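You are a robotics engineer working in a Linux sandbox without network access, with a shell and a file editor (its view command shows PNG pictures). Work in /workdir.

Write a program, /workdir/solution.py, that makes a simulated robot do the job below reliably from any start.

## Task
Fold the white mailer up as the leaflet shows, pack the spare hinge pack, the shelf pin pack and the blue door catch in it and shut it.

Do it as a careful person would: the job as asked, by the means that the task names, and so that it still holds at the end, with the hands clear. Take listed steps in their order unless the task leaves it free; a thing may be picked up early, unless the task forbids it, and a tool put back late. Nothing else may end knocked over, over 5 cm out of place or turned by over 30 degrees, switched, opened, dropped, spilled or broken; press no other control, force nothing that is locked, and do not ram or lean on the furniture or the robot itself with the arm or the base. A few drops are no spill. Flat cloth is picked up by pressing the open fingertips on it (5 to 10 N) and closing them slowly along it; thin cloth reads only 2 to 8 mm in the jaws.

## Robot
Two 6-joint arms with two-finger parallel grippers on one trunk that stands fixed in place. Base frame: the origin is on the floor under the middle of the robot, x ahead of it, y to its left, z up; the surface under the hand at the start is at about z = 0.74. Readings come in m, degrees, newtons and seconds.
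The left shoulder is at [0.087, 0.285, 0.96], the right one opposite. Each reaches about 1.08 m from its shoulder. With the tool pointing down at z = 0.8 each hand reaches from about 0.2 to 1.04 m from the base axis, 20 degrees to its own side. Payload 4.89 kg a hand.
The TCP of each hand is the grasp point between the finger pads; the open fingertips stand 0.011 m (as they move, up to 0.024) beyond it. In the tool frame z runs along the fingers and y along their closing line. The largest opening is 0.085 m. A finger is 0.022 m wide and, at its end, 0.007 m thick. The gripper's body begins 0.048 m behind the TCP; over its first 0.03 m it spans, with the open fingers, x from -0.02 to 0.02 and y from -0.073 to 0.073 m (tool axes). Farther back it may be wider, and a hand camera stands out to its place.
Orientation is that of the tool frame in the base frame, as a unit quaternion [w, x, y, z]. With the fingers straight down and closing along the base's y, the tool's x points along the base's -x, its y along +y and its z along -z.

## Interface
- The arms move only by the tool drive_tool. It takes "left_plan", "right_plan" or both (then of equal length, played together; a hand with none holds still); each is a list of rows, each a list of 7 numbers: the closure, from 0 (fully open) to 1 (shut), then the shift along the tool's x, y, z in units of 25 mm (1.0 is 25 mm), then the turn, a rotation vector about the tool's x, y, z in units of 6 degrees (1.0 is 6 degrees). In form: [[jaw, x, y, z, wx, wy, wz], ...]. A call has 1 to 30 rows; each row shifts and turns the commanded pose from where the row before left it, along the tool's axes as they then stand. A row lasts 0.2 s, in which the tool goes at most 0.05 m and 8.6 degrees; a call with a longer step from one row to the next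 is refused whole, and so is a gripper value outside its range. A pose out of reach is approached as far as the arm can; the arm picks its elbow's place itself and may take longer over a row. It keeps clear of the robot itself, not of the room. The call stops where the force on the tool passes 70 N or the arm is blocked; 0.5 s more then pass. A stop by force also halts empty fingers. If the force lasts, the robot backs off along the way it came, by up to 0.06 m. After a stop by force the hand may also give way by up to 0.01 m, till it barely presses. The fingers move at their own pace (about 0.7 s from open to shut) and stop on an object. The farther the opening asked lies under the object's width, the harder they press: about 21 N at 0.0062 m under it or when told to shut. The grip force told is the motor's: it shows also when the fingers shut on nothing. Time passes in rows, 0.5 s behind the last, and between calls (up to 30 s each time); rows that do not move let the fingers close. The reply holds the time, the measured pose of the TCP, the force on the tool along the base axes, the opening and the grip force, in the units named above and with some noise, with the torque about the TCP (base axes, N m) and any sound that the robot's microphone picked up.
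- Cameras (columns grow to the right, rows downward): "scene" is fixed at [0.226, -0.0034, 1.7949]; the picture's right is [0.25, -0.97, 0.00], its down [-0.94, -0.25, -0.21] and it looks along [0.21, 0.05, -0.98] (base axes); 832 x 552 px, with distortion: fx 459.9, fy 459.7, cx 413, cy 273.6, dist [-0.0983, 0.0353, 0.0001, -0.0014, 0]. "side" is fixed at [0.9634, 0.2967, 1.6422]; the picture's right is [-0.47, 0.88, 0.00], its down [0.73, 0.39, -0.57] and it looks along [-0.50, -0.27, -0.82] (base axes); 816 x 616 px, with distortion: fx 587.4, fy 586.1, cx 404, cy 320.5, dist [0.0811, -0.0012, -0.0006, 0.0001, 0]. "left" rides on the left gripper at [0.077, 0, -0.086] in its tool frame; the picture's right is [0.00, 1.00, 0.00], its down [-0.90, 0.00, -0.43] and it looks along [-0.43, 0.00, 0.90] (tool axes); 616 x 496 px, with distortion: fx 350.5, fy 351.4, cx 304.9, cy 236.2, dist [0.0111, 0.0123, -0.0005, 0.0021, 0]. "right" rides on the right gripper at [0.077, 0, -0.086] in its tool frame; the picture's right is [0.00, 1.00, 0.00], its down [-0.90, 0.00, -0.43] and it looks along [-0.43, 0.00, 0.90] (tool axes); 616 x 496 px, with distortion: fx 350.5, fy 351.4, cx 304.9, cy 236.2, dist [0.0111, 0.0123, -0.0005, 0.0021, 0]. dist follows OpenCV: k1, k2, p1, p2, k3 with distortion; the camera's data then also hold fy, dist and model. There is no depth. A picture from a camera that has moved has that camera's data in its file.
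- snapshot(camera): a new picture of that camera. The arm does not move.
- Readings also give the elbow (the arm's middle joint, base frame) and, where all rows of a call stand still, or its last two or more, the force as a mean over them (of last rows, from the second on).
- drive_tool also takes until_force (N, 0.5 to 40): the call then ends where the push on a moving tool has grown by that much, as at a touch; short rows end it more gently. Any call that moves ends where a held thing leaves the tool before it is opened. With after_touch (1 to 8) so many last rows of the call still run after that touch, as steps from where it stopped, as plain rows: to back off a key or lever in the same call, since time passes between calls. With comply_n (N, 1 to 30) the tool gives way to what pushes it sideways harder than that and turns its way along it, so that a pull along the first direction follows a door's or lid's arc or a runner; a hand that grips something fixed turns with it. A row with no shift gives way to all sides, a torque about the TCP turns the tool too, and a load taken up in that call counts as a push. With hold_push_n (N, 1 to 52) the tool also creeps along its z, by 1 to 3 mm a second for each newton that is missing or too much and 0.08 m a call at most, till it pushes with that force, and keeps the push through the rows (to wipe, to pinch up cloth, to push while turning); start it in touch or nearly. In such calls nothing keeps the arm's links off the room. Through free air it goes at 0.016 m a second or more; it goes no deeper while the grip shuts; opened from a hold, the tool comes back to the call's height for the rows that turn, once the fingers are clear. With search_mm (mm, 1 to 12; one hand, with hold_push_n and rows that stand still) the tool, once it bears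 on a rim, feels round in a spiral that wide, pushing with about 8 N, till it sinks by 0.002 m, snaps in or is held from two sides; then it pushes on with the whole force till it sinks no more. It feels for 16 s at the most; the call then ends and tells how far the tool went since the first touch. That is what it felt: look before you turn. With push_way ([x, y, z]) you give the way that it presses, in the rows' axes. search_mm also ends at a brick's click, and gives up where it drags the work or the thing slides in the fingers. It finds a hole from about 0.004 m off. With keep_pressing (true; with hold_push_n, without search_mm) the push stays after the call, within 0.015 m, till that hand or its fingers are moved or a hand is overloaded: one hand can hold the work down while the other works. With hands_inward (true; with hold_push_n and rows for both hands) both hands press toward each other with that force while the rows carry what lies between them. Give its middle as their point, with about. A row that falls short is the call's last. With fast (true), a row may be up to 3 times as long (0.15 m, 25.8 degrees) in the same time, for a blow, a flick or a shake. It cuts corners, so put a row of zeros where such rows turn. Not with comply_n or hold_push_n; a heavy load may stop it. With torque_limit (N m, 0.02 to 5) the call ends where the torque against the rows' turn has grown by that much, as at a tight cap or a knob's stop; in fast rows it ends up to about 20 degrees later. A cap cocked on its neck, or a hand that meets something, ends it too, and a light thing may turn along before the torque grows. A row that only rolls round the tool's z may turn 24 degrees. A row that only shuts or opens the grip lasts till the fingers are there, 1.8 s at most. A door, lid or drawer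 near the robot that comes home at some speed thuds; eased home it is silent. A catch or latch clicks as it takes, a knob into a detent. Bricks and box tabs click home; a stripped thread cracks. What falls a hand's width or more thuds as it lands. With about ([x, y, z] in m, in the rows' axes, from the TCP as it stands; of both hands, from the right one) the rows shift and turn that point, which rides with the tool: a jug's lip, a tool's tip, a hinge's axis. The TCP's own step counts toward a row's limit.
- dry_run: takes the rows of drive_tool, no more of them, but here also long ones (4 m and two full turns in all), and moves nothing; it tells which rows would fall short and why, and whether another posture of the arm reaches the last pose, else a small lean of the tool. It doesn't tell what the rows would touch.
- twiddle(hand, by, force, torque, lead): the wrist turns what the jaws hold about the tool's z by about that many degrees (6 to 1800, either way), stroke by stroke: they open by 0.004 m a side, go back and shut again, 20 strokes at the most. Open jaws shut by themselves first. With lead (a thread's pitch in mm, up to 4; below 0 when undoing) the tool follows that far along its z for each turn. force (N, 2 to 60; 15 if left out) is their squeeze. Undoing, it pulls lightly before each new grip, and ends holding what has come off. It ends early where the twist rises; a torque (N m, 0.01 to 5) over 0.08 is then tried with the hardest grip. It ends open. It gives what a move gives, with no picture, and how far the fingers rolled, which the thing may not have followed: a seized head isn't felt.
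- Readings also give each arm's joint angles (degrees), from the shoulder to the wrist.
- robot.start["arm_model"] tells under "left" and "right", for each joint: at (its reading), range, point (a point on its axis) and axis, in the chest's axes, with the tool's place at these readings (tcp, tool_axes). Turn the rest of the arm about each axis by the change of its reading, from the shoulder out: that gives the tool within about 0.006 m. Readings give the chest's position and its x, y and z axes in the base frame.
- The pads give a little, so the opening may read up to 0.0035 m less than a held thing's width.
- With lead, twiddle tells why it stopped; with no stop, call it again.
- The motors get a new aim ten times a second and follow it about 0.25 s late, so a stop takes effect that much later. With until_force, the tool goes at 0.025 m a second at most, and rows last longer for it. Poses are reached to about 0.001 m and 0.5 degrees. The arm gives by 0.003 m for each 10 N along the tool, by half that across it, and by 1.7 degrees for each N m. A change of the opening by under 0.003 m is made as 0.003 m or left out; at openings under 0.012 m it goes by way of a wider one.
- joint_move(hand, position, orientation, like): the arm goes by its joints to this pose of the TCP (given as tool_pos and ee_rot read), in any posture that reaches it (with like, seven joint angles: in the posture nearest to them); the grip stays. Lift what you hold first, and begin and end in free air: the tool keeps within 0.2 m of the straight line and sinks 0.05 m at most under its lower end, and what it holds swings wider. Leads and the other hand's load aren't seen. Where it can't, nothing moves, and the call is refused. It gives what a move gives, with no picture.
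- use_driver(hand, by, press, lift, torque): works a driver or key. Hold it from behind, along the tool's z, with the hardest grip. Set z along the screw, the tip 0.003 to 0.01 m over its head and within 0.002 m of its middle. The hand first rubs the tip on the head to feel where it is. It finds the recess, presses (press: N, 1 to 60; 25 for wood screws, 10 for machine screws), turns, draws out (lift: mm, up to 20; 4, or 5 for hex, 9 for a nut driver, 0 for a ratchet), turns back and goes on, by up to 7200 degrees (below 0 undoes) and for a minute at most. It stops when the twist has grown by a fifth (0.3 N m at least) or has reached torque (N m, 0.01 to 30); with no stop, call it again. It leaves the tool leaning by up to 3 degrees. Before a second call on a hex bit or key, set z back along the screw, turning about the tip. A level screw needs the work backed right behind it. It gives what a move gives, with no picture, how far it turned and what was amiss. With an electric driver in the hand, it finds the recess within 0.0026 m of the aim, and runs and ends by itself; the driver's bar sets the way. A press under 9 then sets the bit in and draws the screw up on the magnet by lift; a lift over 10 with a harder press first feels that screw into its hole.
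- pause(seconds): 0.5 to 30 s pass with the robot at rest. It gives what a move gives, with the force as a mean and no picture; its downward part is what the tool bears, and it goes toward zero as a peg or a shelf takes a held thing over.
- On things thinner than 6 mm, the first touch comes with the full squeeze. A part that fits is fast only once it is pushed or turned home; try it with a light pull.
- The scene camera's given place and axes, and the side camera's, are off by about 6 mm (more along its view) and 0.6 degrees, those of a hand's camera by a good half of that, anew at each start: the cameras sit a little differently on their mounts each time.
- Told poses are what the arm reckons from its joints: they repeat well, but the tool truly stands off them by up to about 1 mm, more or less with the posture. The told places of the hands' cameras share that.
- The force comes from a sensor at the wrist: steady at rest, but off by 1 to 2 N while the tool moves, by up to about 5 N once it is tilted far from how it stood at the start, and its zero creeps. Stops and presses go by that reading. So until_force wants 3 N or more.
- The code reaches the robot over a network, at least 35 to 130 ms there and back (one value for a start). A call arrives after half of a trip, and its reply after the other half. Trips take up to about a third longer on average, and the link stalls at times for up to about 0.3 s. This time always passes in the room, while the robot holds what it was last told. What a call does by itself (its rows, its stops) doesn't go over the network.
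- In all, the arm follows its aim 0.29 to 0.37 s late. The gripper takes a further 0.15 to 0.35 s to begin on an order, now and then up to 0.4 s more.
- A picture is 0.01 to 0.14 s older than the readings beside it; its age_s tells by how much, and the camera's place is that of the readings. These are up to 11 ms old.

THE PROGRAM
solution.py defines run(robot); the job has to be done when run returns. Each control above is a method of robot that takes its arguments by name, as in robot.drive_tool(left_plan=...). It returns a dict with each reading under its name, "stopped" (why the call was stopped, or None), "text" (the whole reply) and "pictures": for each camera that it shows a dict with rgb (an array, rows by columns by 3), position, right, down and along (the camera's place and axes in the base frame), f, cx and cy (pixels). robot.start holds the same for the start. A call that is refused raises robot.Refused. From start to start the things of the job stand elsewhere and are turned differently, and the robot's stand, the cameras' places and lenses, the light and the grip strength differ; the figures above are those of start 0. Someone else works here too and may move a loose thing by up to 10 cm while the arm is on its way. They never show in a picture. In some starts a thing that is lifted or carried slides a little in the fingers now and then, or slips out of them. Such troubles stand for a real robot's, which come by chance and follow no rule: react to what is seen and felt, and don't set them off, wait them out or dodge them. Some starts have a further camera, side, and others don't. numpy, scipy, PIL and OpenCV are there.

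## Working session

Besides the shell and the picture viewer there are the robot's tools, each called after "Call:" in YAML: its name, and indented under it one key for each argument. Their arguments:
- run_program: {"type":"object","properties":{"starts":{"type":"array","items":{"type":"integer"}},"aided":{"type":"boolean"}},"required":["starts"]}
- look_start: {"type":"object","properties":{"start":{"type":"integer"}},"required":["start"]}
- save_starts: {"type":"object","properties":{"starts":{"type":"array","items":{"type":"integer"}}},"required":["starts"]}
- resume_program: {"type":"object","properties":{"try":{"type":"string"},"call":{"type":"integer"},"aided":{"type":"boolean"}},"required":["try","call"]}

Start 0 reads:
clock: 0.0
left_tool_pos: [0.6753, 0.4054, 1.053]
left_ee_rot: [0.0, -0.001, 1.0, 0.0]
left_contact_force: [0.0, 0.0, 0.0]
left_moment: [0.0, 0.0, 0.0]
left_gripper_width: 0.0853
left_grasp_force: 0.0
left_joint angles: [-11.2, 15.8, 0.0, 85.1, 100.9, 90.0, -11.2]
left_elbow: [0.1749, 0.4361, 1.3689]
right_tool_pos: [0.643, -0.2306, 1.0644]
right_ee_rot: [0.0, 0.0, 1.0, 0.0]
right_contact_force: [0.0, 0.0, 0.0]
right_moment: [0.0, 0.0, 0.0]
right_gripper_width: 0.0853
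right_grasp_force: 0.1
right_joint angles: [5.4, 15.2, 0.0, 84.1, 99.3, 90.0, 5.4]
right_elbow: [0.1701, -0.4031, 1.3699]
chest position: [0.0001, 0.0001, 0.9599]
chest axes: [[1.0, 0.0, 0.0], [0.0, 1.0, 0.0], [0.0, 0.0, 1.0]]
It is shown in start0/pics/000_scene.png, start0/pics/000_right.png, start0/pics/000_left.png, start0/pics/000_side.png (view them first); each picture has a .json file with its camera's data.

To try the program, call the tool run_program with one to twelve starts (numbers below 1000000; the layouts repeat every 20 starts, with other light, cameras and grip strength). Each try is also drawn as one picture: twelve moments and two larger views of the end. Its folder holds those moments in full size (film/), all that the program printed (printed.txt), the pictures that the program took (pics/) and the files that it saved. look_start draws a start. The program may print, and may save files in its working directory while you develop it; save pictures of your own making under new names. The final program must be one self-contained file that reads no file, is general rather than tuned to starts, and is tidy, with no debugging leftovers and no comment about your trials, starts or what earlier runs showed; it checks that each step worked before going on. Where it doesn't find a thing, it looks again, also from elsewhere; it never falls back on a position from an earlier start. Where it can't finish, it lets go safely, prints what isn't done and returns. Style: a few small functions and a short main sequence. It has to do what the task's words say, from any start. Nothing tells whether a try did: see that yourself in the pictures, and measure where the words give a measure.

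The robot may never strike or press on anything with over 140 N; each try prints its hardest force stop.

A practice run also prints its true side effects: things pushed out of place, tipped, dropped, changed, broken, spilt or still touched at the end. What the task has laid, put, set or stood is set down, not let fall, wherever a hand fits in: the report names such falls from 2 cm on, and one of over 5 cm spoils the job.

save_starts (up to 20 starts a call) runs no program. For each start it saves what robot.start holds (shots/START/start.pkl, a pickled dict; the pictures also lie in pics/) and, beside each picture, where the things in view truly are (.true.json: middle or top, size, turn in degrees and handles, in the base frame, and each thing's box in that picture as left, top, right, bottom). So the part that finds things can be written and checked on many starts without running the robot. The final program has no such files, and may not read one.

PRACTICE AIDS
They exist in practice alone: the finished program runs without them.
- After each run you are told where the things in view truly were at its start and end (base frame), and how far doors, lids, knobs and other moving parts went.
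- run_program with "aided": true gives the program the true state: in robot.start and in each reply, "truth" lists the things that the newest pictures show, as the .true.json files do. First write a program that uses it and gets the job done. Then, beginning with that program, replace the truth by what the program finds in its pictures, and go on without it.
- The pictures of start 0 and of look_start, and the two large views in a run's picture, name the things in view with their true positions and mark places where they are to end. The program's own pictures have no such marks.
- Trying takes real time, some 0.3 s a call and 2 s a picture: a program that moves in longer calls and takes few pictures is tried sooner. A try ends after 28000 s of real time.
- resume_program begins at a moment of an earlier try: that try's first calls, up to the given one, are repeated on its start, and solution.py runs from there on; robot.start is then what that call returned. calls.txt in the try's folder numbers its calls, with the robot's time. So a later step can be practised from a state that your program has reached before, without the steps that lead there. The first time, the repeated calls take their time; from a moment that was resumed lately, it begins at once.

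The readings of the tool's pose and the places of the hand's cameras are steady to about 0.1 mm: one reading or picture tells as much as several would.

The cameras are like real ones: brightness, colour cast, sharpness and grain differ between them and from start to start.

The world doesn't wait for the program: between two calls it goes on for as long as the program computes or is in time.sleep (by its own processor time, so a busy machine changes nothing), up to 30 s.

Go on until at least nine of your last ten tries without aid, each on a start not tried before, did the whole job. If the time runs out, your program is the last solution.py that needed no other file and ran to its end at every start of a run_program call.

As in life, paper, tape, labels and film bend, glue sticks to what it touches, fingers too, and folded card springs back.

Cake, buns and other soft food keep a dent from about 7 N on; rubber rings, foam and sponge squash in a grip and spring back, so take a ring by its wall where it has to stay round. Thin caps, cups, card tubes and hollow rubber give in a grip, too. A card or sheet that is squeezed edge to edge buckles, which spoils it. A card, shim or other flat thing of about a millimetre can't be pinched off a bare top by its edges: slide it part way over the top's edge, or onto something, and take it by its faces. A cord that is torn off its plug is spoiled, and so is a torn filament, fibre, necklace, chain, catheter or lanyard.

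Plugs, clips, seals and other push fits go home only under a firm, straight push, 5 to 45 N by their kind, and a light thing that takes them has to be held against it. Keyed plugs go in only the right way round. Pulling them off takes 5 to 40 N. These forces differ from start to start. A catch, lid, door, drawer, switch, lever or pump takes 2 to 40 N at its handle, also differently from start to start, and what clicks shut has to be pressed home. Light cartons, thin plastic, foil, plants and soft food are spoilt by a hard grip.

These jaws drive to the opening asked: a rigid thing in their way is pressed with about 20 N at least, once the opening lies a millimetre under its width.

```bash
cd /workdir; ls -laR . | head -50; for f in start0/pics/*.json; do echo $f; cat $f; echo; done; nproc; free -g; python3 -c "import cv2, scipy, numpy; print(cv2.__version__, scipy.__version__, numpy.__version__)"; pip list 2>/dev/null
```

```text
.:
total 16
drwxr-xr-x  4 agent agent 4096 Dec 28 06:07 .
drwxr-xr-x 22 root  root  4096 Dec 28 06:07 ..
drwxr-xr-x  2 agent agent 4096 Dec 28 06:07 pics
drwxr-xr-x  3 agent agent 4096 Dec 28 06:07 start0

./pics:
total 8
drwxr-xr-x 2 agent agent 4096 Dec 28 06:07 .
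drwxr-xr-x 4 agent agent 4096 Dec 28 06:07 ..

./start0:
total 12
drwxr-xr-x 3 agent agent 4096 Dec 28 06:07 .
drwxr-xr-x 4 agent agent 4096 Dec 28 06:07 ..
drwxr-xr-x 2 agent agent 4096 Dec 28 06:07 pics

./start0/pics:
total 2144
drwxr-xr-x 2 agent agent   4096 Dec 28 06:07 .
drwxr-xr-x 3 agent agent   4096 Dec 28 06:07 ..
-rw-r--r-- 1 agent agent    273 Jan  1  1970 000_left.json
-rw-r--r-- 1 agent agent 345284 Jan  1  1970 000_left.png
-rw-r--r-- 1 agent agent    273 Jan  1  1970 000_right.json
-rw-r--r-- 1 agent agent 393060 Jan  1  1970 000_right.png
-rw-r--r-- 1 agent agent    276 Jan  1  1970 000_scene.json
-rw-r--r-- 1 agent agent 623238 Jan  1  1970 000_scene.png
-rw-r--r-- 1 agent agent    276 Jan  1  1970 000_side.json
-rw-r--r-- 1 agent agent 802121 Jan  1  1970 000_side.png
start0/pics/000_left.json
{"position": [0.5991, 0.4065, 1.1397], "right": [-0.0012, 1.0, 0.0008], "down": [0.9026, 0.0007, 0.4304], "along": [0.4304, 0.0013, -0.9026], "f": 350.5, "cx": 304.9, "cy": 236.2, "fy": 351.4, "dist": [0.0111, 0.0123, -0.0005, 0.0021, 0], "model": "radial", "age_s": 0.016}
start0/pics/000_right.json
{"position": [0.5658, -0.2311, 1.1503], "right": [-0.0006, 1.0, 0.0008], "down": [0.9029, 0.0002, 0.4301], "along": [0.4301, 0.001, -0.9029], "f": 350.5, "cx": 304.9, "cy": 236.2, "fy": 351.4, "dist": [0.0111, 0.0123, -0.0005, 0.0021, 0], "model": "radial", "age_s": 0.021}
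start0/pics/000_scene.json
{"position": [0.226, -0.0034, 1.7949], "right": [0.2547, -0.967, 0.0], "down": [-0.9445, -0.2488, -0.2145], "along": [0.2074, 0.0546, -0.9767], "f": 459.9, "cx": 413.0, "cy": 273.6, "fy": 459.7, "dist": [-0.0983, 0.0353, 0.0001, -0.0014, 0], "model": "radial", "age_s": 0.029}
start0/pics/000_side.json
{"position": [0.9634, 0.2967, 1.6422], "right": [-0.4697, 0.8828, 0.0], "down": [0.727, 0.3868, -0.5673], "along": [-0.5008, -0.2665, -0.8235], "f": 587.4, "cx": 404.0, "cy": 320.5, "fy": 586.1, "dist": [0.0811, -0.0012, -0.0006, 0.0001, 0], "model": "radial", "age_s": 0.037}
2
               total        used        free      shared  buff/cache   available
Mem:               3           0           3           0           0           3
Swap:              0           0           0
4.12.0 1.16.1 2.3.5
```

View /workdir/start0/pics/000_scene.png

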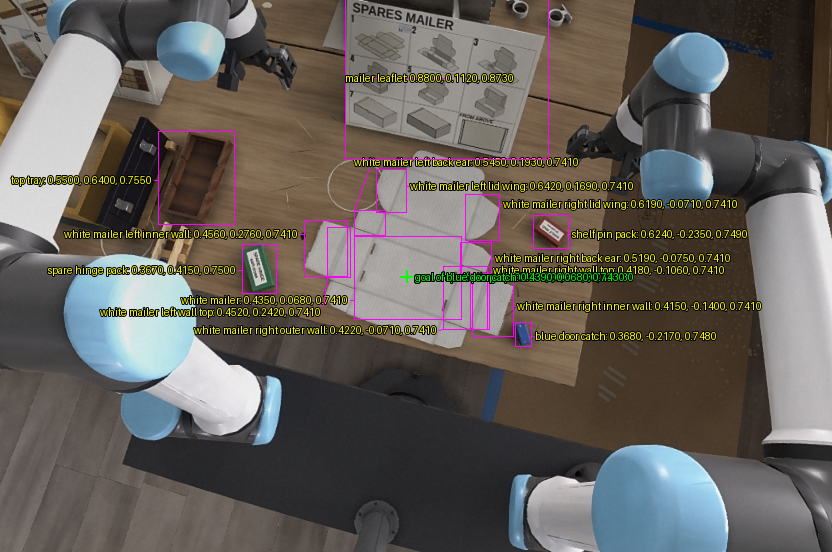

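View /workdir/start0/pics/000_side.png

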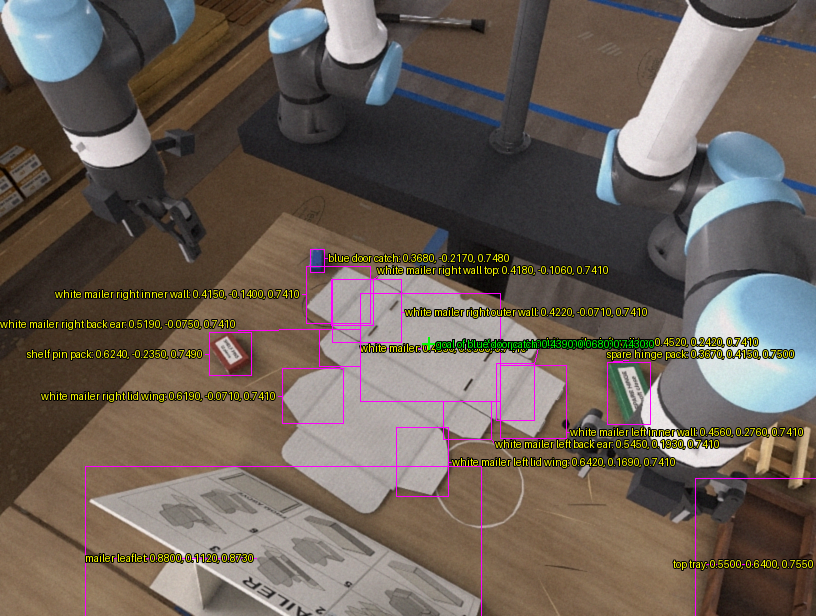

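View /workdir/start0/pics/000_left.png

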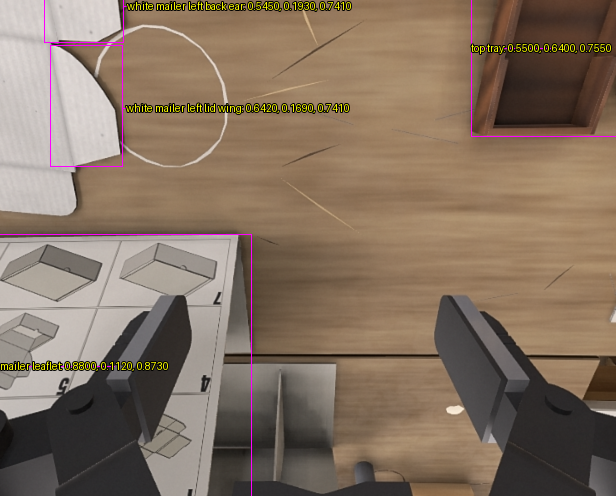

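View /workdir/start0/pics/000_right.png

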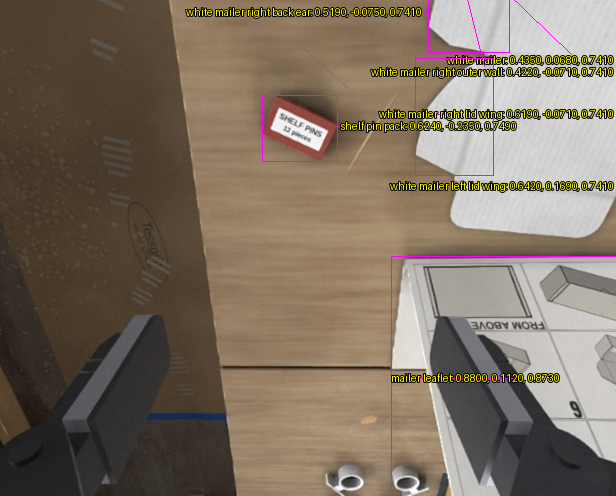

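Call:
save_starts:
  starts: [0,1,2,3,4,5,6,7,8,9,10,11,12,13,14,15,16,17,18,19]

```text
shots/0: start.pkl, pics/000_scene.true.json, pics/000_right.true.json, pics/000_left.true.json, pics/000_side.true.json
shots/1: start.pkl, pics/000_scene.true.json, pics/000_right.true.json, pics/000_left.true.json, pics/000_side.true.json
shots/2: start.pkl, pics/000_scene.true.json, pics/000_right.true.json, pics/000_left.true.json, pics/000_side.true.json
shots/3: start.pkl, pics/000_scene.true.json, pics/000_right.true.json, pics/000_left.true.json, pics/000_side.true.json
shots/4: start.pkl, pics/000_scene.true.json, pics/000_right.true.json, pics/000_left.true.json, pics/000_side.true.json
shots/5: start.pkl, pics/000_scene.true.json, pics/000_right.true.json, pics/000_left.true.json, pics/000_side.true.json
shots/6: start.pkl, pics/000_scene.true.json, pics/000_right.true.json, pics/000_left.true.json, pics/000_side.true.json
shots/7: start.pkl, pics/000_scene.true.json, pics/000_right.true.json, pics/000_left.true.json, pics/000_side.true.json
shots/8: start.pkl, pics/000_scene.true.json, pics/000_right.true.json, pics/000_left.true.json, pics/000_side.true.json
shots/9: start.pkl, pics/000_scene.true.json, pics/000_right.true.json, pics/000_left.true.json, pics/000_side.true.json
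shots/10: start.pkl, pics/000_scene.true.json, pics/000_right.true.json, pics/000_left.true.json, pics/000_side.true.json
shots/11: start.pkl, pics/000_scene.true.json, pics/000_right.true.json, pics/000_left.true.json, pics/000_side.true.json
shots/12: start.pkl, pics/000_scene.true.json, pics/000_right.true.json, pics/000_left.true.json, pics/000_side.true.json
shots/13: start.pkl, pics/000_scene.true.json, pics/000_right.true.json, pics/000_left.true.json, pics/000_side.true.json
shots/14: start.pkl, pics/000_scene.true.json, pics/000_right.true.json, pics/000_left.true.json, pics/000_side.true.json
shots/15: start.pkl, pics/000_scene.true.json, pics/000_right.true.json, pics/000_left.true.json, pics/000_side.true.json
shots/16: start.pkl, pics/000_scene.true.json, pics/000_right.true.json, pics/000_left.true.json, pics/000_side.true.json
shots/17: start.pkl, pics/000_scene.true.json, pics/000_right.true.json, pics/000_left.true.json, pics/000_side.true.json
shots/18: start.pkl, pics/000_scene.true.json, pics/000_right.true.json, pics/000_left.true.json, pics/000_side.true.json
shots/19: start.pkl, pics/000_scene.true.json, pics/000_right.true.json, pics/000_left.true.json, pics/000_side.true.json
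```

```bash
cd /workdir; ls -R shots/0; cat shots/0/pics/000_scene.true.json; python3 -c "
import pickle
d=pickle.load(open('shots/0/start.pkl','rb'))
for k,v in d.items():
    if k=='pictures':
        for c,p in v.items(): print(c,{a:(b.shape if hasattr(b,'shape') else b) for a,b in p.items()})
    else: print(k,v)
"
```

```text
shots/0:
pics
start.pkl

shots/0/pics:
000_left.json
000_left.png
000_left.true.json
000_right.json
000_right.png
000_right.true.json
000_scene.json
000_scene.png
000_scene.true.json
000_side.json
000_side.png
000_side.true.json
{"time_s": 0.0, "things": [{"name": "white mailer", "centre": [0.435, 0.068, 0.741], "size": [0.216, 0.133, 0.003], "yaw": -96.0, "tilt": 0, "foot_top_z": [0.74, 0.743], "box": [354, 236, 461, 319]}, {"name": "spare hinge pack", "centre": [0.367, 0.415, 0.75], "size": [0.105, 0.05, 0.02], "yaw": -146.0, "tilt": 0, "foot_top_z": [0.74, 0.76], "box": [242, 244, 276, 293]}, {"name": "white mailer inside", "top": [0.439, 0.068, 0.743], "size": [0.172, 0.106], "yaw": -96.0}, {"name": "shelf pin pack", "centre": [0.624, -0.235, 0.749], "size": [0.07, 0.042, 0.018], "yaw": 66.0, "tilt": 0, "foot_top_z": [0.74, 0.758], "box": [533, 215, 568, 248]}, {"name": "blue door catch", "centre": [0.368, -0.217, 0.748], "size": [0.05, 0.022, 0.017], "yaw": 28.0, "tilt": 0, "foot_top_z": [0.74, 0.757], "box": [515, 322, 531, 346]}, {"name": "white mailer right lid wing", "centre": [0.619, -0.071, 0.741], "handles": [[0.631, -0.095, 0.741]], "moves": "turns", "axis": [-1.0, 0.1, 0.0], "pivot": [0.618, -0.047, 0.741], "now": 0.0, "shut_open": [90.0, 0.0], "box": [465, 194, 499, 240]}, {"name": "white mailer right back ear", "centre": [0.519, -0.075, 0.741], "handles": [[0.512, -0.1, 0.741]], "moves": "turns", "axis": [-1.0, 0.1, 0.0], "pivot":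 [0.524, -0.046, 0.741], "now": 0.0, "shut_open": [90.0, 0.0], "box": [460, 242, 491, 273]}, {"name": "white mailer left lid wing", "centre": [0.642, 0.169, 0.741], "handles": [[0.659, 0.19, 0.741]], "moves": "turns", "axis": [1.0, -0.1, 0.0], "pivot": [0.637, 0.146, 0.741], "now": 0.0, "shut_open": [90.0, 0.0], "box": [376, 169, 406, 212]}, {"name": "white mailer left back ear", "centre": [0.545, 0.193, 0.741], "handles": [[0.543, 0.218, 0.741]], "moves": "turns", "axis": [1.0, -0.1, 0.0], "pivot": [0.544, 0.163, 0.741], "now": 0.0, "shut_open": [90.0, 0.0], "box": [354, 210, 385, 235]}, {"name": "white mailer left inner wall", "centre": [0.456, 0.276, 0.741], "handles": [[0.458, 0.299, 0.741]], "moves": "turns", "axis": [1.0, -0.1, 0.0], "pivot": [0.453, 0.245, 0.741], "now": 0.0, "shut_open": [90.0, 0.0], "box": [304, 220, 347, 276]}, {"name": "top tray", "centre": [0.55, 0.64, 0.755], "size": [0.11, 0.217, 0.03], "yaw": -90.0, "tilt": 0, "foot_top_z": [0.74, 0.77], "box": [158, 131, 234, 224]}, {"name": "white mailer right inner wall", "centre": [0.415, -0.14, 0.741], "handles": [[0.413, -0.163, 0.741]], "moves": "turns", "axis": [-1.0, 0.1, 0.0], "pivot": [0.418, -0.109, 0.741], "now": 0.0, "shut_open": [90.0, 0.0], "box": [472, 277, 513, 336]}, {"name": "white mailer right wall top", "centre": [0.418, -0.106, 0.741], "moves": "turns", "axis": [-1.0, 0.1, 0.0], "pivot": [0.419, -0.102, 0.741], "now": 0.0, "shut_open": [90.0, 0.0], "box": [470, 276, 489, 329]}, {"name": "white mailer left wall top", "centre": [0.452, 0.242, 0.741], "moves": "turns", "axis": [1.0, -0.1, 0.0], "pivot": [0.452, 0.239, 0.741], "now": 0.0, "shut_open": [90.0, 0.0], "box": [327, 227, 350, 277]}, {"name": "mailer leaflet", "centre": [0.88, 0.112, 0.873], "size": [0.42, 0.193, 0.265], "yaw":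 -89.0, "tilt": 0, "foot_top_z": [0.74, 1.005], "box": [345, -2, 548, 159]}, {"name": "white mailer right outer wall", "centre": [0.422, -0.071, 0.741], "moves": "turns", "axis": [-1.0, 0.1, 0.0], "pivot": [0.425, -0.04, 0.741], "now": 0.0, "shut_open": [90.0, 0.0], "box": [443, 266, 487, 329]}]}stopped None
text clock: 0.0
left_tool_pos: [0.6753, 0.4054, 1.053]
left_ee_rot: [0.0, -0.001, 1.0, 0.0]
left_contact_force: [0.0, 0.0, 0.0]
left_moment: [0.0, 0.0, 0.0]
left_gripper_width: 0.0853
left_grasp_force: 0.0
left_joint angles: [-11.2, 15.8, 0.0, 85.1, 100.9, 90.0, -11.2]
left_elbow: [0.1749, 0.4361, 1.3689]
right_tool_pos: [0.643, -0.2306, 1.0644]
right_ee_rot: [0.0, 0.0, 1.0, 0.0]
right_contact_force: [0.0, 0.0, 0.0]
right_moment: [0.0, 0.0, 0.0]
right_gripper_width: 0.0853
right_grasp_force: 0.1
right_joint angles: [5.4, 15.2, 0.0, 84.1, 99.3, 90.0, 5.4]
right_elbow: [0.1701, -0.4031, 1.3699]
chest position: [0.0001, 0.0001, 0.9599]
chest axes: [[1.0, 0.0, 0.0], [0.0, 1.0, 0.0], [0.0, 0.0, 1.0]]
clock 0.0
left_tool_pos [0.6753, 0.4054, 1.053]
left_ee_rot [0.0, -0.001, 1.0, 0.0]
left_contact_force [0.0, 0.0, 0.0]
left_moment [0.0, 0.0, 0.0]
left_gripper_width 0.0853
left_grasp_force 0.0
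left_joint angles [-11.2, 15.8, 0.0, 85.1, 100.9, 90.0, -11.2]
left_elbow [0.1749, 0.4361, 1.3689]
right_tool_pos [0.643, -0.2306, 1.0644]
right_ee_rot [0.0, 0.0, 1.0, 0.0]
right_contact_force [0.0, 0.0, 0.0]
right_moment [0.0, 0.0, 0.0]
right_gripper_width 0.0853
right_grasp_force 0.1
right_joint angles [5.4, 15.2, 0.0, 84.1, 99.3, 90.0, 5.4]
right_elbow [0.1701, -0.4031, 1.3699]
chest position [0.0001, 0.0001, 0.9599]
chest axes [[1.0, 0.0, 0.0], [0.0, 1.0, 0.0], [0.0, 0.0, 1.0]]
scene {'position': (3,), 'right': (3,), 'down': (3,), 'along': (3,), 'f': 459.9, 'cx': 413.0, 'cy': 273.6, 'fy': 459.7, 'dist': (5,), 'model': 'radial', 'age_s': 0.029, 'rgb': (552, 832, 3)}
right {'position': (3,), 'right': (3,), 'down': (3,), 'along': (3,), 'f': 350.5, 'cx': 304.9, 'cy': 236.2, 'fy': 351.4, 'dist': (5,), 'model': 'radial', 'age_s': 0.021, 'rgb': (496, 616, 3)}
left {'position': (3,), 'right': (3,), 'down': (3,), 'along': (3,), 'f': 350.5, 'cx': 304.9, 'cy': 236.2, 'fy': 351.4, 'dist': (5,), 'model': 'radial', 'age_s': 0.016, 'rgb': (496, 616, 3)}
side {'position': (3,), 'right': (3,), 'down': (3,), 'along': (3,), 'f': 587.4, 'cx': 404.0, 'cy': 320.5, 'fy': 586.1, 'dist': (5,), 'model': 'radial', 'age_s': 0.037, 'rgb': (616, 816, 3)}
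arm_model {'left': {'at': [-11.22, 15.8, 0.0, 85.08, 100.89, 89.99, -11.16], 'range': [[-170.0, 170.0], [-95.0, 112.0], [0.0, 0.0], [2.0, 164.0], [-66.0, 273.0], [-170.0, 170.0], [-175.0, 175.0]], 'point': [[0.06, 0.42, 0.0], [0.0868, 0.2846, 0.0], [0.0868, 0.2846, 0.0], [0.1749, 0.4356, 0.4089], [0.5525, 0.5105, 0.3349], [0.5772, 0.3859, 0.3349], [0.6753, 0.4054, 0.2349]], 'axis': [[0.0, 0.0, -1.0], [-0.1945, 0.9809, 0.0], [0.0, 0.0, 0.0], [-0.1945, 0.9809, 0.0], [0.1945, -0.9809, 0.0], [0.9809, 0.1945, 0.0001], [-0.0002, 0.0002, 1.0]], 'slides': [False, False, False, False, False, False, False], 'tcp': [0.6753, 0.4054, 0.0929], 'tool_axes': [[-1.0, -0.001, -0.0002], [-0.001, 1.0, -0.0002], [0.0002, -0.0002, -1.0]]}, 'right': {'at': [5.38, 15.2, 0.0, 84.15, 99.34, 90.0, 5.38], 'range': [[-170.0, 170.0], [-95.0, 112.0], [0.0, 0.0], [2.0, 164.0], [-66.0, 273.0], [-170.0, 170.0], [-175.0, 175.0]], 'point': [[0.06, -0.42, 0.0], [0.0471, -0.2826, 0.0], [0.0471, -0.2826, 0.0], [0.1703, -0.4026, 0.4101], [0.5554, -0.3663, 0.3465], [0.5435, -0.2399, 0.3465], [0.643, -0.2305, 0.2465]], 'axis': [[0.0, 0.0, 1.0], [-0.0938, 0.9956, 0.0], [0.0, 0.0, 0.0], [-0.0938, 0.9956, 0.0], [0.0938, -0.9956, 0.0], [-0.9956, -0.0938, 0.0002], [-0.0002, 0.0, -1.0]], 'slides': [False, False, False, False, False, False, False], 'tcp': [0.643, -0.2305, 0.1044], 'tool_axes': [[-1.0, 0.0, 0.0002], [0.0, 1.0, 0.0], [-0.0002, 0.0, -1.0]]}}
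```

```bash
cd /workdir; python3 - <<'E'
import json,glob,pickle
for s in range(20):
    T={}
    for f in glob.glob(f'shots/{s}/pics/*.true.json'):
        for t in json.load(open(f))['things']: T[t['name']]=t
    d=pickle.load(open(f'shots/{s}/start.pkl','rb'))
    print(s, list(d['pictures']), d['chest position'], d['left_tool_pos'], d['right_tool_pos'], d['pictures']['scene']['position'], d['pictures']['scene']['f'],d['pictures']['scene']['rgb'].shape)
    for n,t in T.items():
        if 'pivot' in t: continue
        print('    ',n,t.get('centre',t.get('top')),t.get('size'),t.get('yaw'))
E
python3 - <<'E'
from PIL import Image
ims=[Image.open(f'/workdir/shots/{s}/pics/000_scene.png') for s in range(20)]
for k in range(0,20,4):
    W=Image.new('RGB',(1664,1104))
    for i in range(4): W.paste(ims[k+i].resize((832,552)),((i%2)*832,(i//2)*552))
    W.save(f'/workdir/pics/m{k}.png')
im=ims[0].crop((330,0,560,160)).resize((1380,960),Image.LANCZOS); im.save('/workdir/pics/leaf.png')
E
```

```text
0 ['scene', 'right', 'left', 'side'] [0.0001, 0.0001, 0.9599] [0.6753, 0.4054, 1.053] [0.643, -0.2306, 1.0644] [ 0.226  -0.0034  1.7949] 459.9 (552, 832, 3)
     white mailer [0.435, 0.068, 0.741] [0.216, 0.133, 0.003] -96.0
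     spare hinge pack [0.367, 0.415, 0.75] [0.105, 0.05, 0.02] -146.0
     white mailer inside [0.439, 0.068, 0.743] [0.172, 0.106] -96.0
     shelf pin pack [0.624, -0.235, 0.749] [0.07, 0.042, 0.018] 66.0
     blue door catch [0.368, -0.217, 0.748] [0.05, 0.022, 0.017] 28.0
     top tray [0.55, 0.64, 0.755] [0.11, 0.217, 0.03] -90.0
     mailer leaflet [0.88, 0.112, 0.873] [0.42, 0.193, 0.265] -89.0
1 ['scene', 'right', 'left', 'side'] [0.0001, 0.0, 0.96] [0.581, 0.2806, 1.0219] [0.5397, -0.1507, 1.0607] [0.2133 0.1068 1.7503] 554.1 (552, 832, 3)
     white mailer [0.457, 0.094, 0.741] [0.216, 0.133, 0.003] -64.0
     spare hinge pack [0.502, 0.407, 0.75] [0.105, 0.05, 0.02] -25.0
     white mailer inside [0.46, 0.095, 0.743] [0.172, 0.106] -64.0
     shelf pin pack [0.4, -0.303, 0.749] [0.07, 0.042, 0.018] -109.0
     blue door catch [0.524, -0.289, 0.748] [0.05, 0.022, 0.017] 43.0
2 ['scene', 'right', 'left', 'side'] [-0.0, -0.0, 0.9599] [0.5485, 0.1146, 1.0602] [0.5629, -0.5021, 1.0618] [ 0.4185 -0.1347  1.8119] 584.2 (552, 832, 3)
     white mailer [0.585, -0.133, 0.741] [0.216, 0.133, 0.003] -62.0
     spare hinge pack [0.579, 0.252, 0.75] [0.105, 0.05, 0.02] -123.0
     white mailer inside [0.588, -0.131, 0.743] [0.172, 0.106] -62.0
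     shelf pin pack [0.644, -0.48, 0.749] [0.07, 0.042, 0.018] 124.0
     blue door catch [0.813, -0.276, 0.748] [0.05, 0.022, 0.017] -173.0
3 ['scene', 'right', 'left', 'side'] [-0.0, -0.0, 0.96] [0.5556, 0.0787, 1.0362] [0.5636, -0.3392, 1.0812] [ 0.1821 -0.1298  1.7866] 581.0 (552, 832, 3)
     white mailer [0.528, -0.085, 0.741] [0.216, 0.133, 0.003] 4.0
     spare hinge pack [0.585, 0.32, 0.75] [0.105, 0.05, 0.02] -145.0
     white mailer inside [0.528, -0.081, 0.743] [0.172, 0.106] 4.0
     shelf pin pack [0.525, -0.319, 0.749] [0.07, 0.042, 0.018] -154.0
     blue door catch [0.514, -0.452, 0.748] [0.05, 0.022, 0.017] -35.0
4 ['scene', 'right', 'left', 'side'] [-0.0, -0.0001, 0.9599] [0.5383, 0.1561, 0.976] [0.6112, -0.3738, 0.99] [ 4.910e-01 -8.000e-04  1.841e+00] 560.7 (552, 832, 3)
     white mailer [0.574, -0.01, 0.741] [0.216, 0.133, 0.003] -102.0
     spare hinge pack [0.536, 0.395, 0.75] [0.105, 0.05, 0.02] 120.0
     white mailer inside [0.578, -0.011, 0.743] [0.172, 0.106] -102.0
     shelf pin pack [0.54, -0.313, 0.749] [0.07, 0.042, 0.018] -103.0
     blue door catch [0.737, -0.284, 0.748] [0.05, 0.022, 0.017] -76.0
5 ['scene', 'right', 'left', 'side'] [0.0001, 0.0, 0.9601] [0.5422, 0.1423, 1.0733] [0.6729, -0.3774, 1.0018] [ 0.2736 -0.0841  1.7842] 611.5 (552, 832, 3)
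     white mailer [0.547, -0.028, 0.741] [0.216, 0.133, 0.003] -110.0
     spare hinge pack [0.541, 0.335, 0.75] [0.105, 0.05, 0.02] -58.0
     white mailer inside [0.551, -0.03, 0.743] [0.172, 0.106] -110.0
     shelf pin pack [0.501, -0.416, 0.749] [0.07, 0.042, 0.018] 119.0
     blue door catch [0.73, -0.316, 0.748] [0.05, 0.022, 0.017] -136.0
6 ['scene', 'right', 'left', 'side'] [0.0001, 0.0, 0.9602] [0.5419, 0.143, 1.029] [0.5832, -0.3228, 1.0396] [ 0.263  -0.0926  1.7778] 536.1 (552, 832, 3)
     white mailer [0.339, -0.033, 0.741] [0.216, 0.133, 0.003] -95.0
     spare hinge pack [0.467, 0.347, 0.75] [0.105, 0.05, 0.02] -148.0
     white mailer inside [0.343, -0.033, 0.743] [0.172, 0.106] -95.0
     shelf pin pack [0.494, -0.353, 0.749] [0.07, 0.042, 0.018] 9.0
     blue door catch [0.521, -0.262, 0.748] [0.05, 0.022, 0.017] -160.0
     mailer leaflet [0.834, -0.005, 0.873] [0.42, 0.193, 0.265] -90.0
7 ['scene', 'right', 'left', 'side'] [0.0001, 0.0, 0.96] [0.6551, 0.3985, 0.976] [0.5863, -0.1517, 1.0027] [0.3677 0.1244 1.8368] 607.9 (552, 832, 3)
     white mailer [0.508, 0.157, 0.741] [0.216, 0.133, 0.003] -121.0
     spare hinge pack [0.462, 0.442, 0.75] [0.105, 0.05, 0.02] 163.0
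     white mailer inside [0.511, 0.155, 0.743] [0.172, 0.106] -121.0
     shelf pin pack [0.514, -0.295, 0.749] [0.07, 0.042, 0.018] 80.0
     blue door catch [0.572, -0.105, 0.748] [0.05, 0.022, 0.017] -26.0
     top tray [0.6, 0.64, 0.755] [0.11, 0.217, 0.03] -90.0
8 ['scene', 'right', 'left', 'side'] [0.0, -0.0001, 0.9601] [0.6441, 0.2834, 1.0485] [0.651, -0.2342, 1.0706] [0.4079 0.0606 1.7721] 506.8 (552, 832, 3)
     white mailer [0.555, 0.065, 0.741] [0.216, 0.133, 0.003] -82.0
     spare hinge pack [0.664, 0.339, 0.75] [0.105, 0.05, 0.02] -170.0
     white mailer inside [0.559, 0.065, 0.743] [0.172, 0.106] -82.0
     shelf pin pack [0.472, -0.231, 0.749] [0.07, 0.042, 0.018] -13.0
     blue door catch [0.579, -0.315, 0.748] [0.05, 0.022, 0.017] -114.0
9 ['scene', 'right', 'left', 'side'] [-0.0001, 0.0001, 0.9601] [0.5782, 0.4099, 1.0505] [0.5502, -0.1054, 1.0275] [0.3982 0.0524 1.7603] 489.3 (552, 832, 3)
     white mailer [0.623, 0.207, 0.741] [0.216, 0.133, 0.003] 104.0
     spare hinge pack [0.54, 0.516, 0.75] [0.105, 0.05, 0.02] 14.0
     white mailer inside [0.619, 0.206, 0.743] [0.172, 0.106] 104.0
     shelf pin pack [0.521, -0.08, 0.749] [0.07, 0.042, 0.018] 129.0
     blue door catch [0.661, -0.134, 0.748] [0.05, 0.022, 0.017] -151.0
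10 ['scene', 'right', 'left', 'side'] [-0.0, 0.0, 0.9602] [0.5846, 0.3475, 1.0077] [0.6808, -0.3049, 0.9857] [0.4673 0.1247 1.7908] 510.5 (552, 832, 3)
     white mailer [0.565, 0.081, 0.741] [0.216, 0.133, 0.003] -110.0
     spare hinge pack [0.568, 0.403, 0.75] [0.105, 0.05, 0.02] 83.0
     white mailer inside [0.569, 0.079, 0.743] [0.172, 0.106] -110.0
     shelf pin pack [0.525, -0.249, 0.749] [0.07, 0.042, 0.018] -109.0
     blue door catch [0.622, -0.213, 0.748] [0.05, 0.022, 0.017] 1.0
     tray divider [0.467, 0.568, 0.761] [0.101, 0.006, 0.026] 0.0
     top tray [0.65, 0.59, 0.755] [0.11, 0.217, 0.03] -90.0
11 ['scene', 'right', 'left', 'side'] [0.0001, -0.0001, 0.96] [0.6276, 0.08, 0.9944] [0.6577, -0.3861, 0.9874] [ 0.3101 -0.1932  1.7597] 476.2 (552, 832, 3)
     white mailer [0.507, -0.035, 0.741] [0.216, 0.133, 0.003] -108.0
     spare hinge pack [0.554, 0.301, 0.75] [0.105, 0.05, 0.02] -160.0
     white mailer inside [0.511, -0.037, 0.743] [0.172, 0.106] -108.0
     shelf pin pack [0.473, -0.409, 0.749] [0.07, 0.042, 0.018] -25.0
     blue door catch [0.556, -0.341, 0.748] [0.05, 0.022, 0.017] -32.0
12 ['scene', 'right', 'left', 'side'] [-0.0001, -0.0, 0.9599] [0.5977, 0.2175, 1.0069] [0.5613, -0.2615, 0.9822] [0.4503 0.0568 1.7631] 579.5 (552, 832, 3)
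     white mailer [0.578, 0.045, 0.741] [0.216, 0.133, 0.003] -60.0
     spare hinge pack [0.667, 0.372, 0.75] [0.105, 0.05, 0.02] 178.0
     white mailer inside [0.581, 0.047, 0.743] [0.172, 0.106] -60.0
     shelf pin pack [0.554, -0.333, 0.749] [0.07, 0.042, 0.018] 63.0
     blue door catch [0.657, -0.261, 0.748] [0.05, 0.022, 0.017] -146.0
13 ['scene', 'right', 'left', 'side'] [-0.0001, 0.0001, 0.9601] [0.5295, 0.1841, 1.0527] [0.6112, -0.3268, 1.0218] [0.3249 0.0292 1.8103] 496.2 (552, 832, 3)
     white mailer [0.463, -0.03, 0.741] [0.216, 0.133, 0.003] -77.0
     spare hinge pack [0.442, 0.337, 0.75] [0.105, 0.05, 0.02] 79.0
     white mailer inside [0.467, -0.029, 0.743] [0.172, 0.106] -77.0
     shelf pin pack [0.493, -0.359, 0.749] [0.07, 0.042, 0.018] -178.0
     blue door catch [0.691, -0.301, 0.748] [0.05, 0.022, 0.017] 123.0
14 ['scene', 'right', 'left', 'side'] [0.0, 0.0001, 0.9598] [0.5548, 0.0805, 1.0629] [0.6152, -0.4968, 1.0261] [ 0.2964 -0.1275  1.7564] 556.1 (552, 832, 3)
     white mailer [0.484, -0.082, 0.741] [0.216, 0.133, 0.003] -55.0
     spare hinge pack [0.742, 0.2, 0.75] [0.105, 0.05, 0.02] -158.0
     white mailer inside [0.487, -0.079, 0.743] [0.172, 0.106] -55.0
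     shelf pin pack [0.48, -0.384, 0.749] [0.07, 0.042, 0.018] 0.0
     blue door catch [0.638, -0.451, 0.748] [0.05, 0.022, 0.017] 40.0
15 ['scene', 'right', 'left', 'side'] [0.0001, 0.0, 0.96] [0.5574, 0.0581, 1.0282] [0.5909, -0.4441, 1.0713] [0.307  0.0685 1.8193] 388.0 (552, 832, 3)
     white mailer [0.389, -0.108, 0.741] [0.216, 0.133, 0.003] -86.0
     spare hinge pack [0.397, 0.307, 0.75] [0.105, 0.05, 0.02] 124.0
     white mailer inside [0.393, -0.108, 0.743] [0.172, 0.106] -86.0
     shelf pin pack [0.442, -0.415, 0.749] [0.07, 0.042, 0.018] -117.0
     blue door catch [0.654, -0.371, 0.748] [0.05, 0.022, 0.017] -141.0
     mailer leaflet [0.884, -0.055, 0.873] [0.42, 0.193, 0.265] -90.0
16 ['scene', 'right', 'left', 'side'] [0.0002, -0.0, 0.96] [0.5967, 0.3244, 1.0553] [0.6532, -0.2746, 0.9939] [0.3155 0.0219 1.8392] 564.7 (552, 832, 3)
     white mailer [0.369, 0.085, 0.741] [0.216, 0.133, 0.003] -66.0
     spare hinge pack [0.328, 0.4, 0.75] [0.105, 0.05, 0.02] -53.0
     white mailer inside [0.373, 0.087, 0.743] [0.172, 0.106] -66.0
     shelf pin pack [0.497, -0.331, 0.749] [0.07, 0.042, 0.018] -106.0
     blue door catch [0.303, -0.221, 0.748] [0.05, 0.022, 0.017] 48.0
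     mailer leaflet [0.829, 0.046, 0.873] [0.42, 0.193, 0.265] -90.0
17 ['scene', 'right', 'left', 'side'] [0.0, 0.0, 0.96] [0.6067, 0.1726, 1.0432] [0.6733, -0.2588, 1.0673] [ 0.2118 -0.0733  1.8092] 533.2 (552, 832, 3)
     white mailer [0.399, 0.005, 0.741] [0.216, 0.133, 0.003] -105.0
     spare hinge pack [0.382, 0.476, 0.75] [0.105, 0.05, 0.02] 84.0
     white mailer inside [0.403, 0.004, 0.743] [0.172, 0.106] -105.0
     shelf pin pack [0.322, -0.294, 0.749] [0.07, 0.042, 0.018] -57.0
     blue door catch [0.497, -0.293, 0.748] [0.05, 0.022, 0.017] -148.0
     mailer leaflet [0.834, 0.095, 0.873] [0.42, 0.193, 0.265] -90.0
18 ['scene', 'right', 'left', 'side'] [0.0, 0.0001, 0.9599] [0.547, 0.1232, 0.9937] [0.6085, -0.3593, 0.9847] [ 0.22   -0.2292  1.7027] 548.8 (552, 832, 3)
     white mailer [0.42, 0.003, 0.741] [0.216, 0.133, 0.003] -69.0
     spare hinge pack [0.617, 0.261, 0.75] [0.105, 0.05, 0.02] -176.0
     white mailer inside [0.423, 0.005, 0.743] [0.172, 0.106] -69.0
     shelf pin pack [0.359, -0.256, 0.749] [0.07, 0.042, 0.018] 175.0
     blue door catch [0.596, -0.259, 0.748] [0.05, 0.022, 0.017] 136.0
19 ['scene', 'right', 'left', 'side'] [-0.0, -0.0001, 0.9601] [0.5471, 0.2511, 1.0402] [0.6458, -0.2364, 1.0511] [ 0.4263 -0.0225  1.8159] 467.2 (552, 832, 3)
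     white mailer [0.555, 0.095, 0.741] [0.216, 0.133, 0.003] -106.0
     spare hinge pack [0.737, 0.363, 0.75] [0.105, 0.05, 0.02] -36.0
     white mailer inside [0.559, 0.094, 0.743] [0.172, 0.106] -106.0
     shelf pin pack [0.774, -0.231, 0.749] [0.07, 0.042, 0.018] -20.0
     blue door catch [0.435, -0.214, 0.748] [0.05, 0.022, 0.017] -51.0
```

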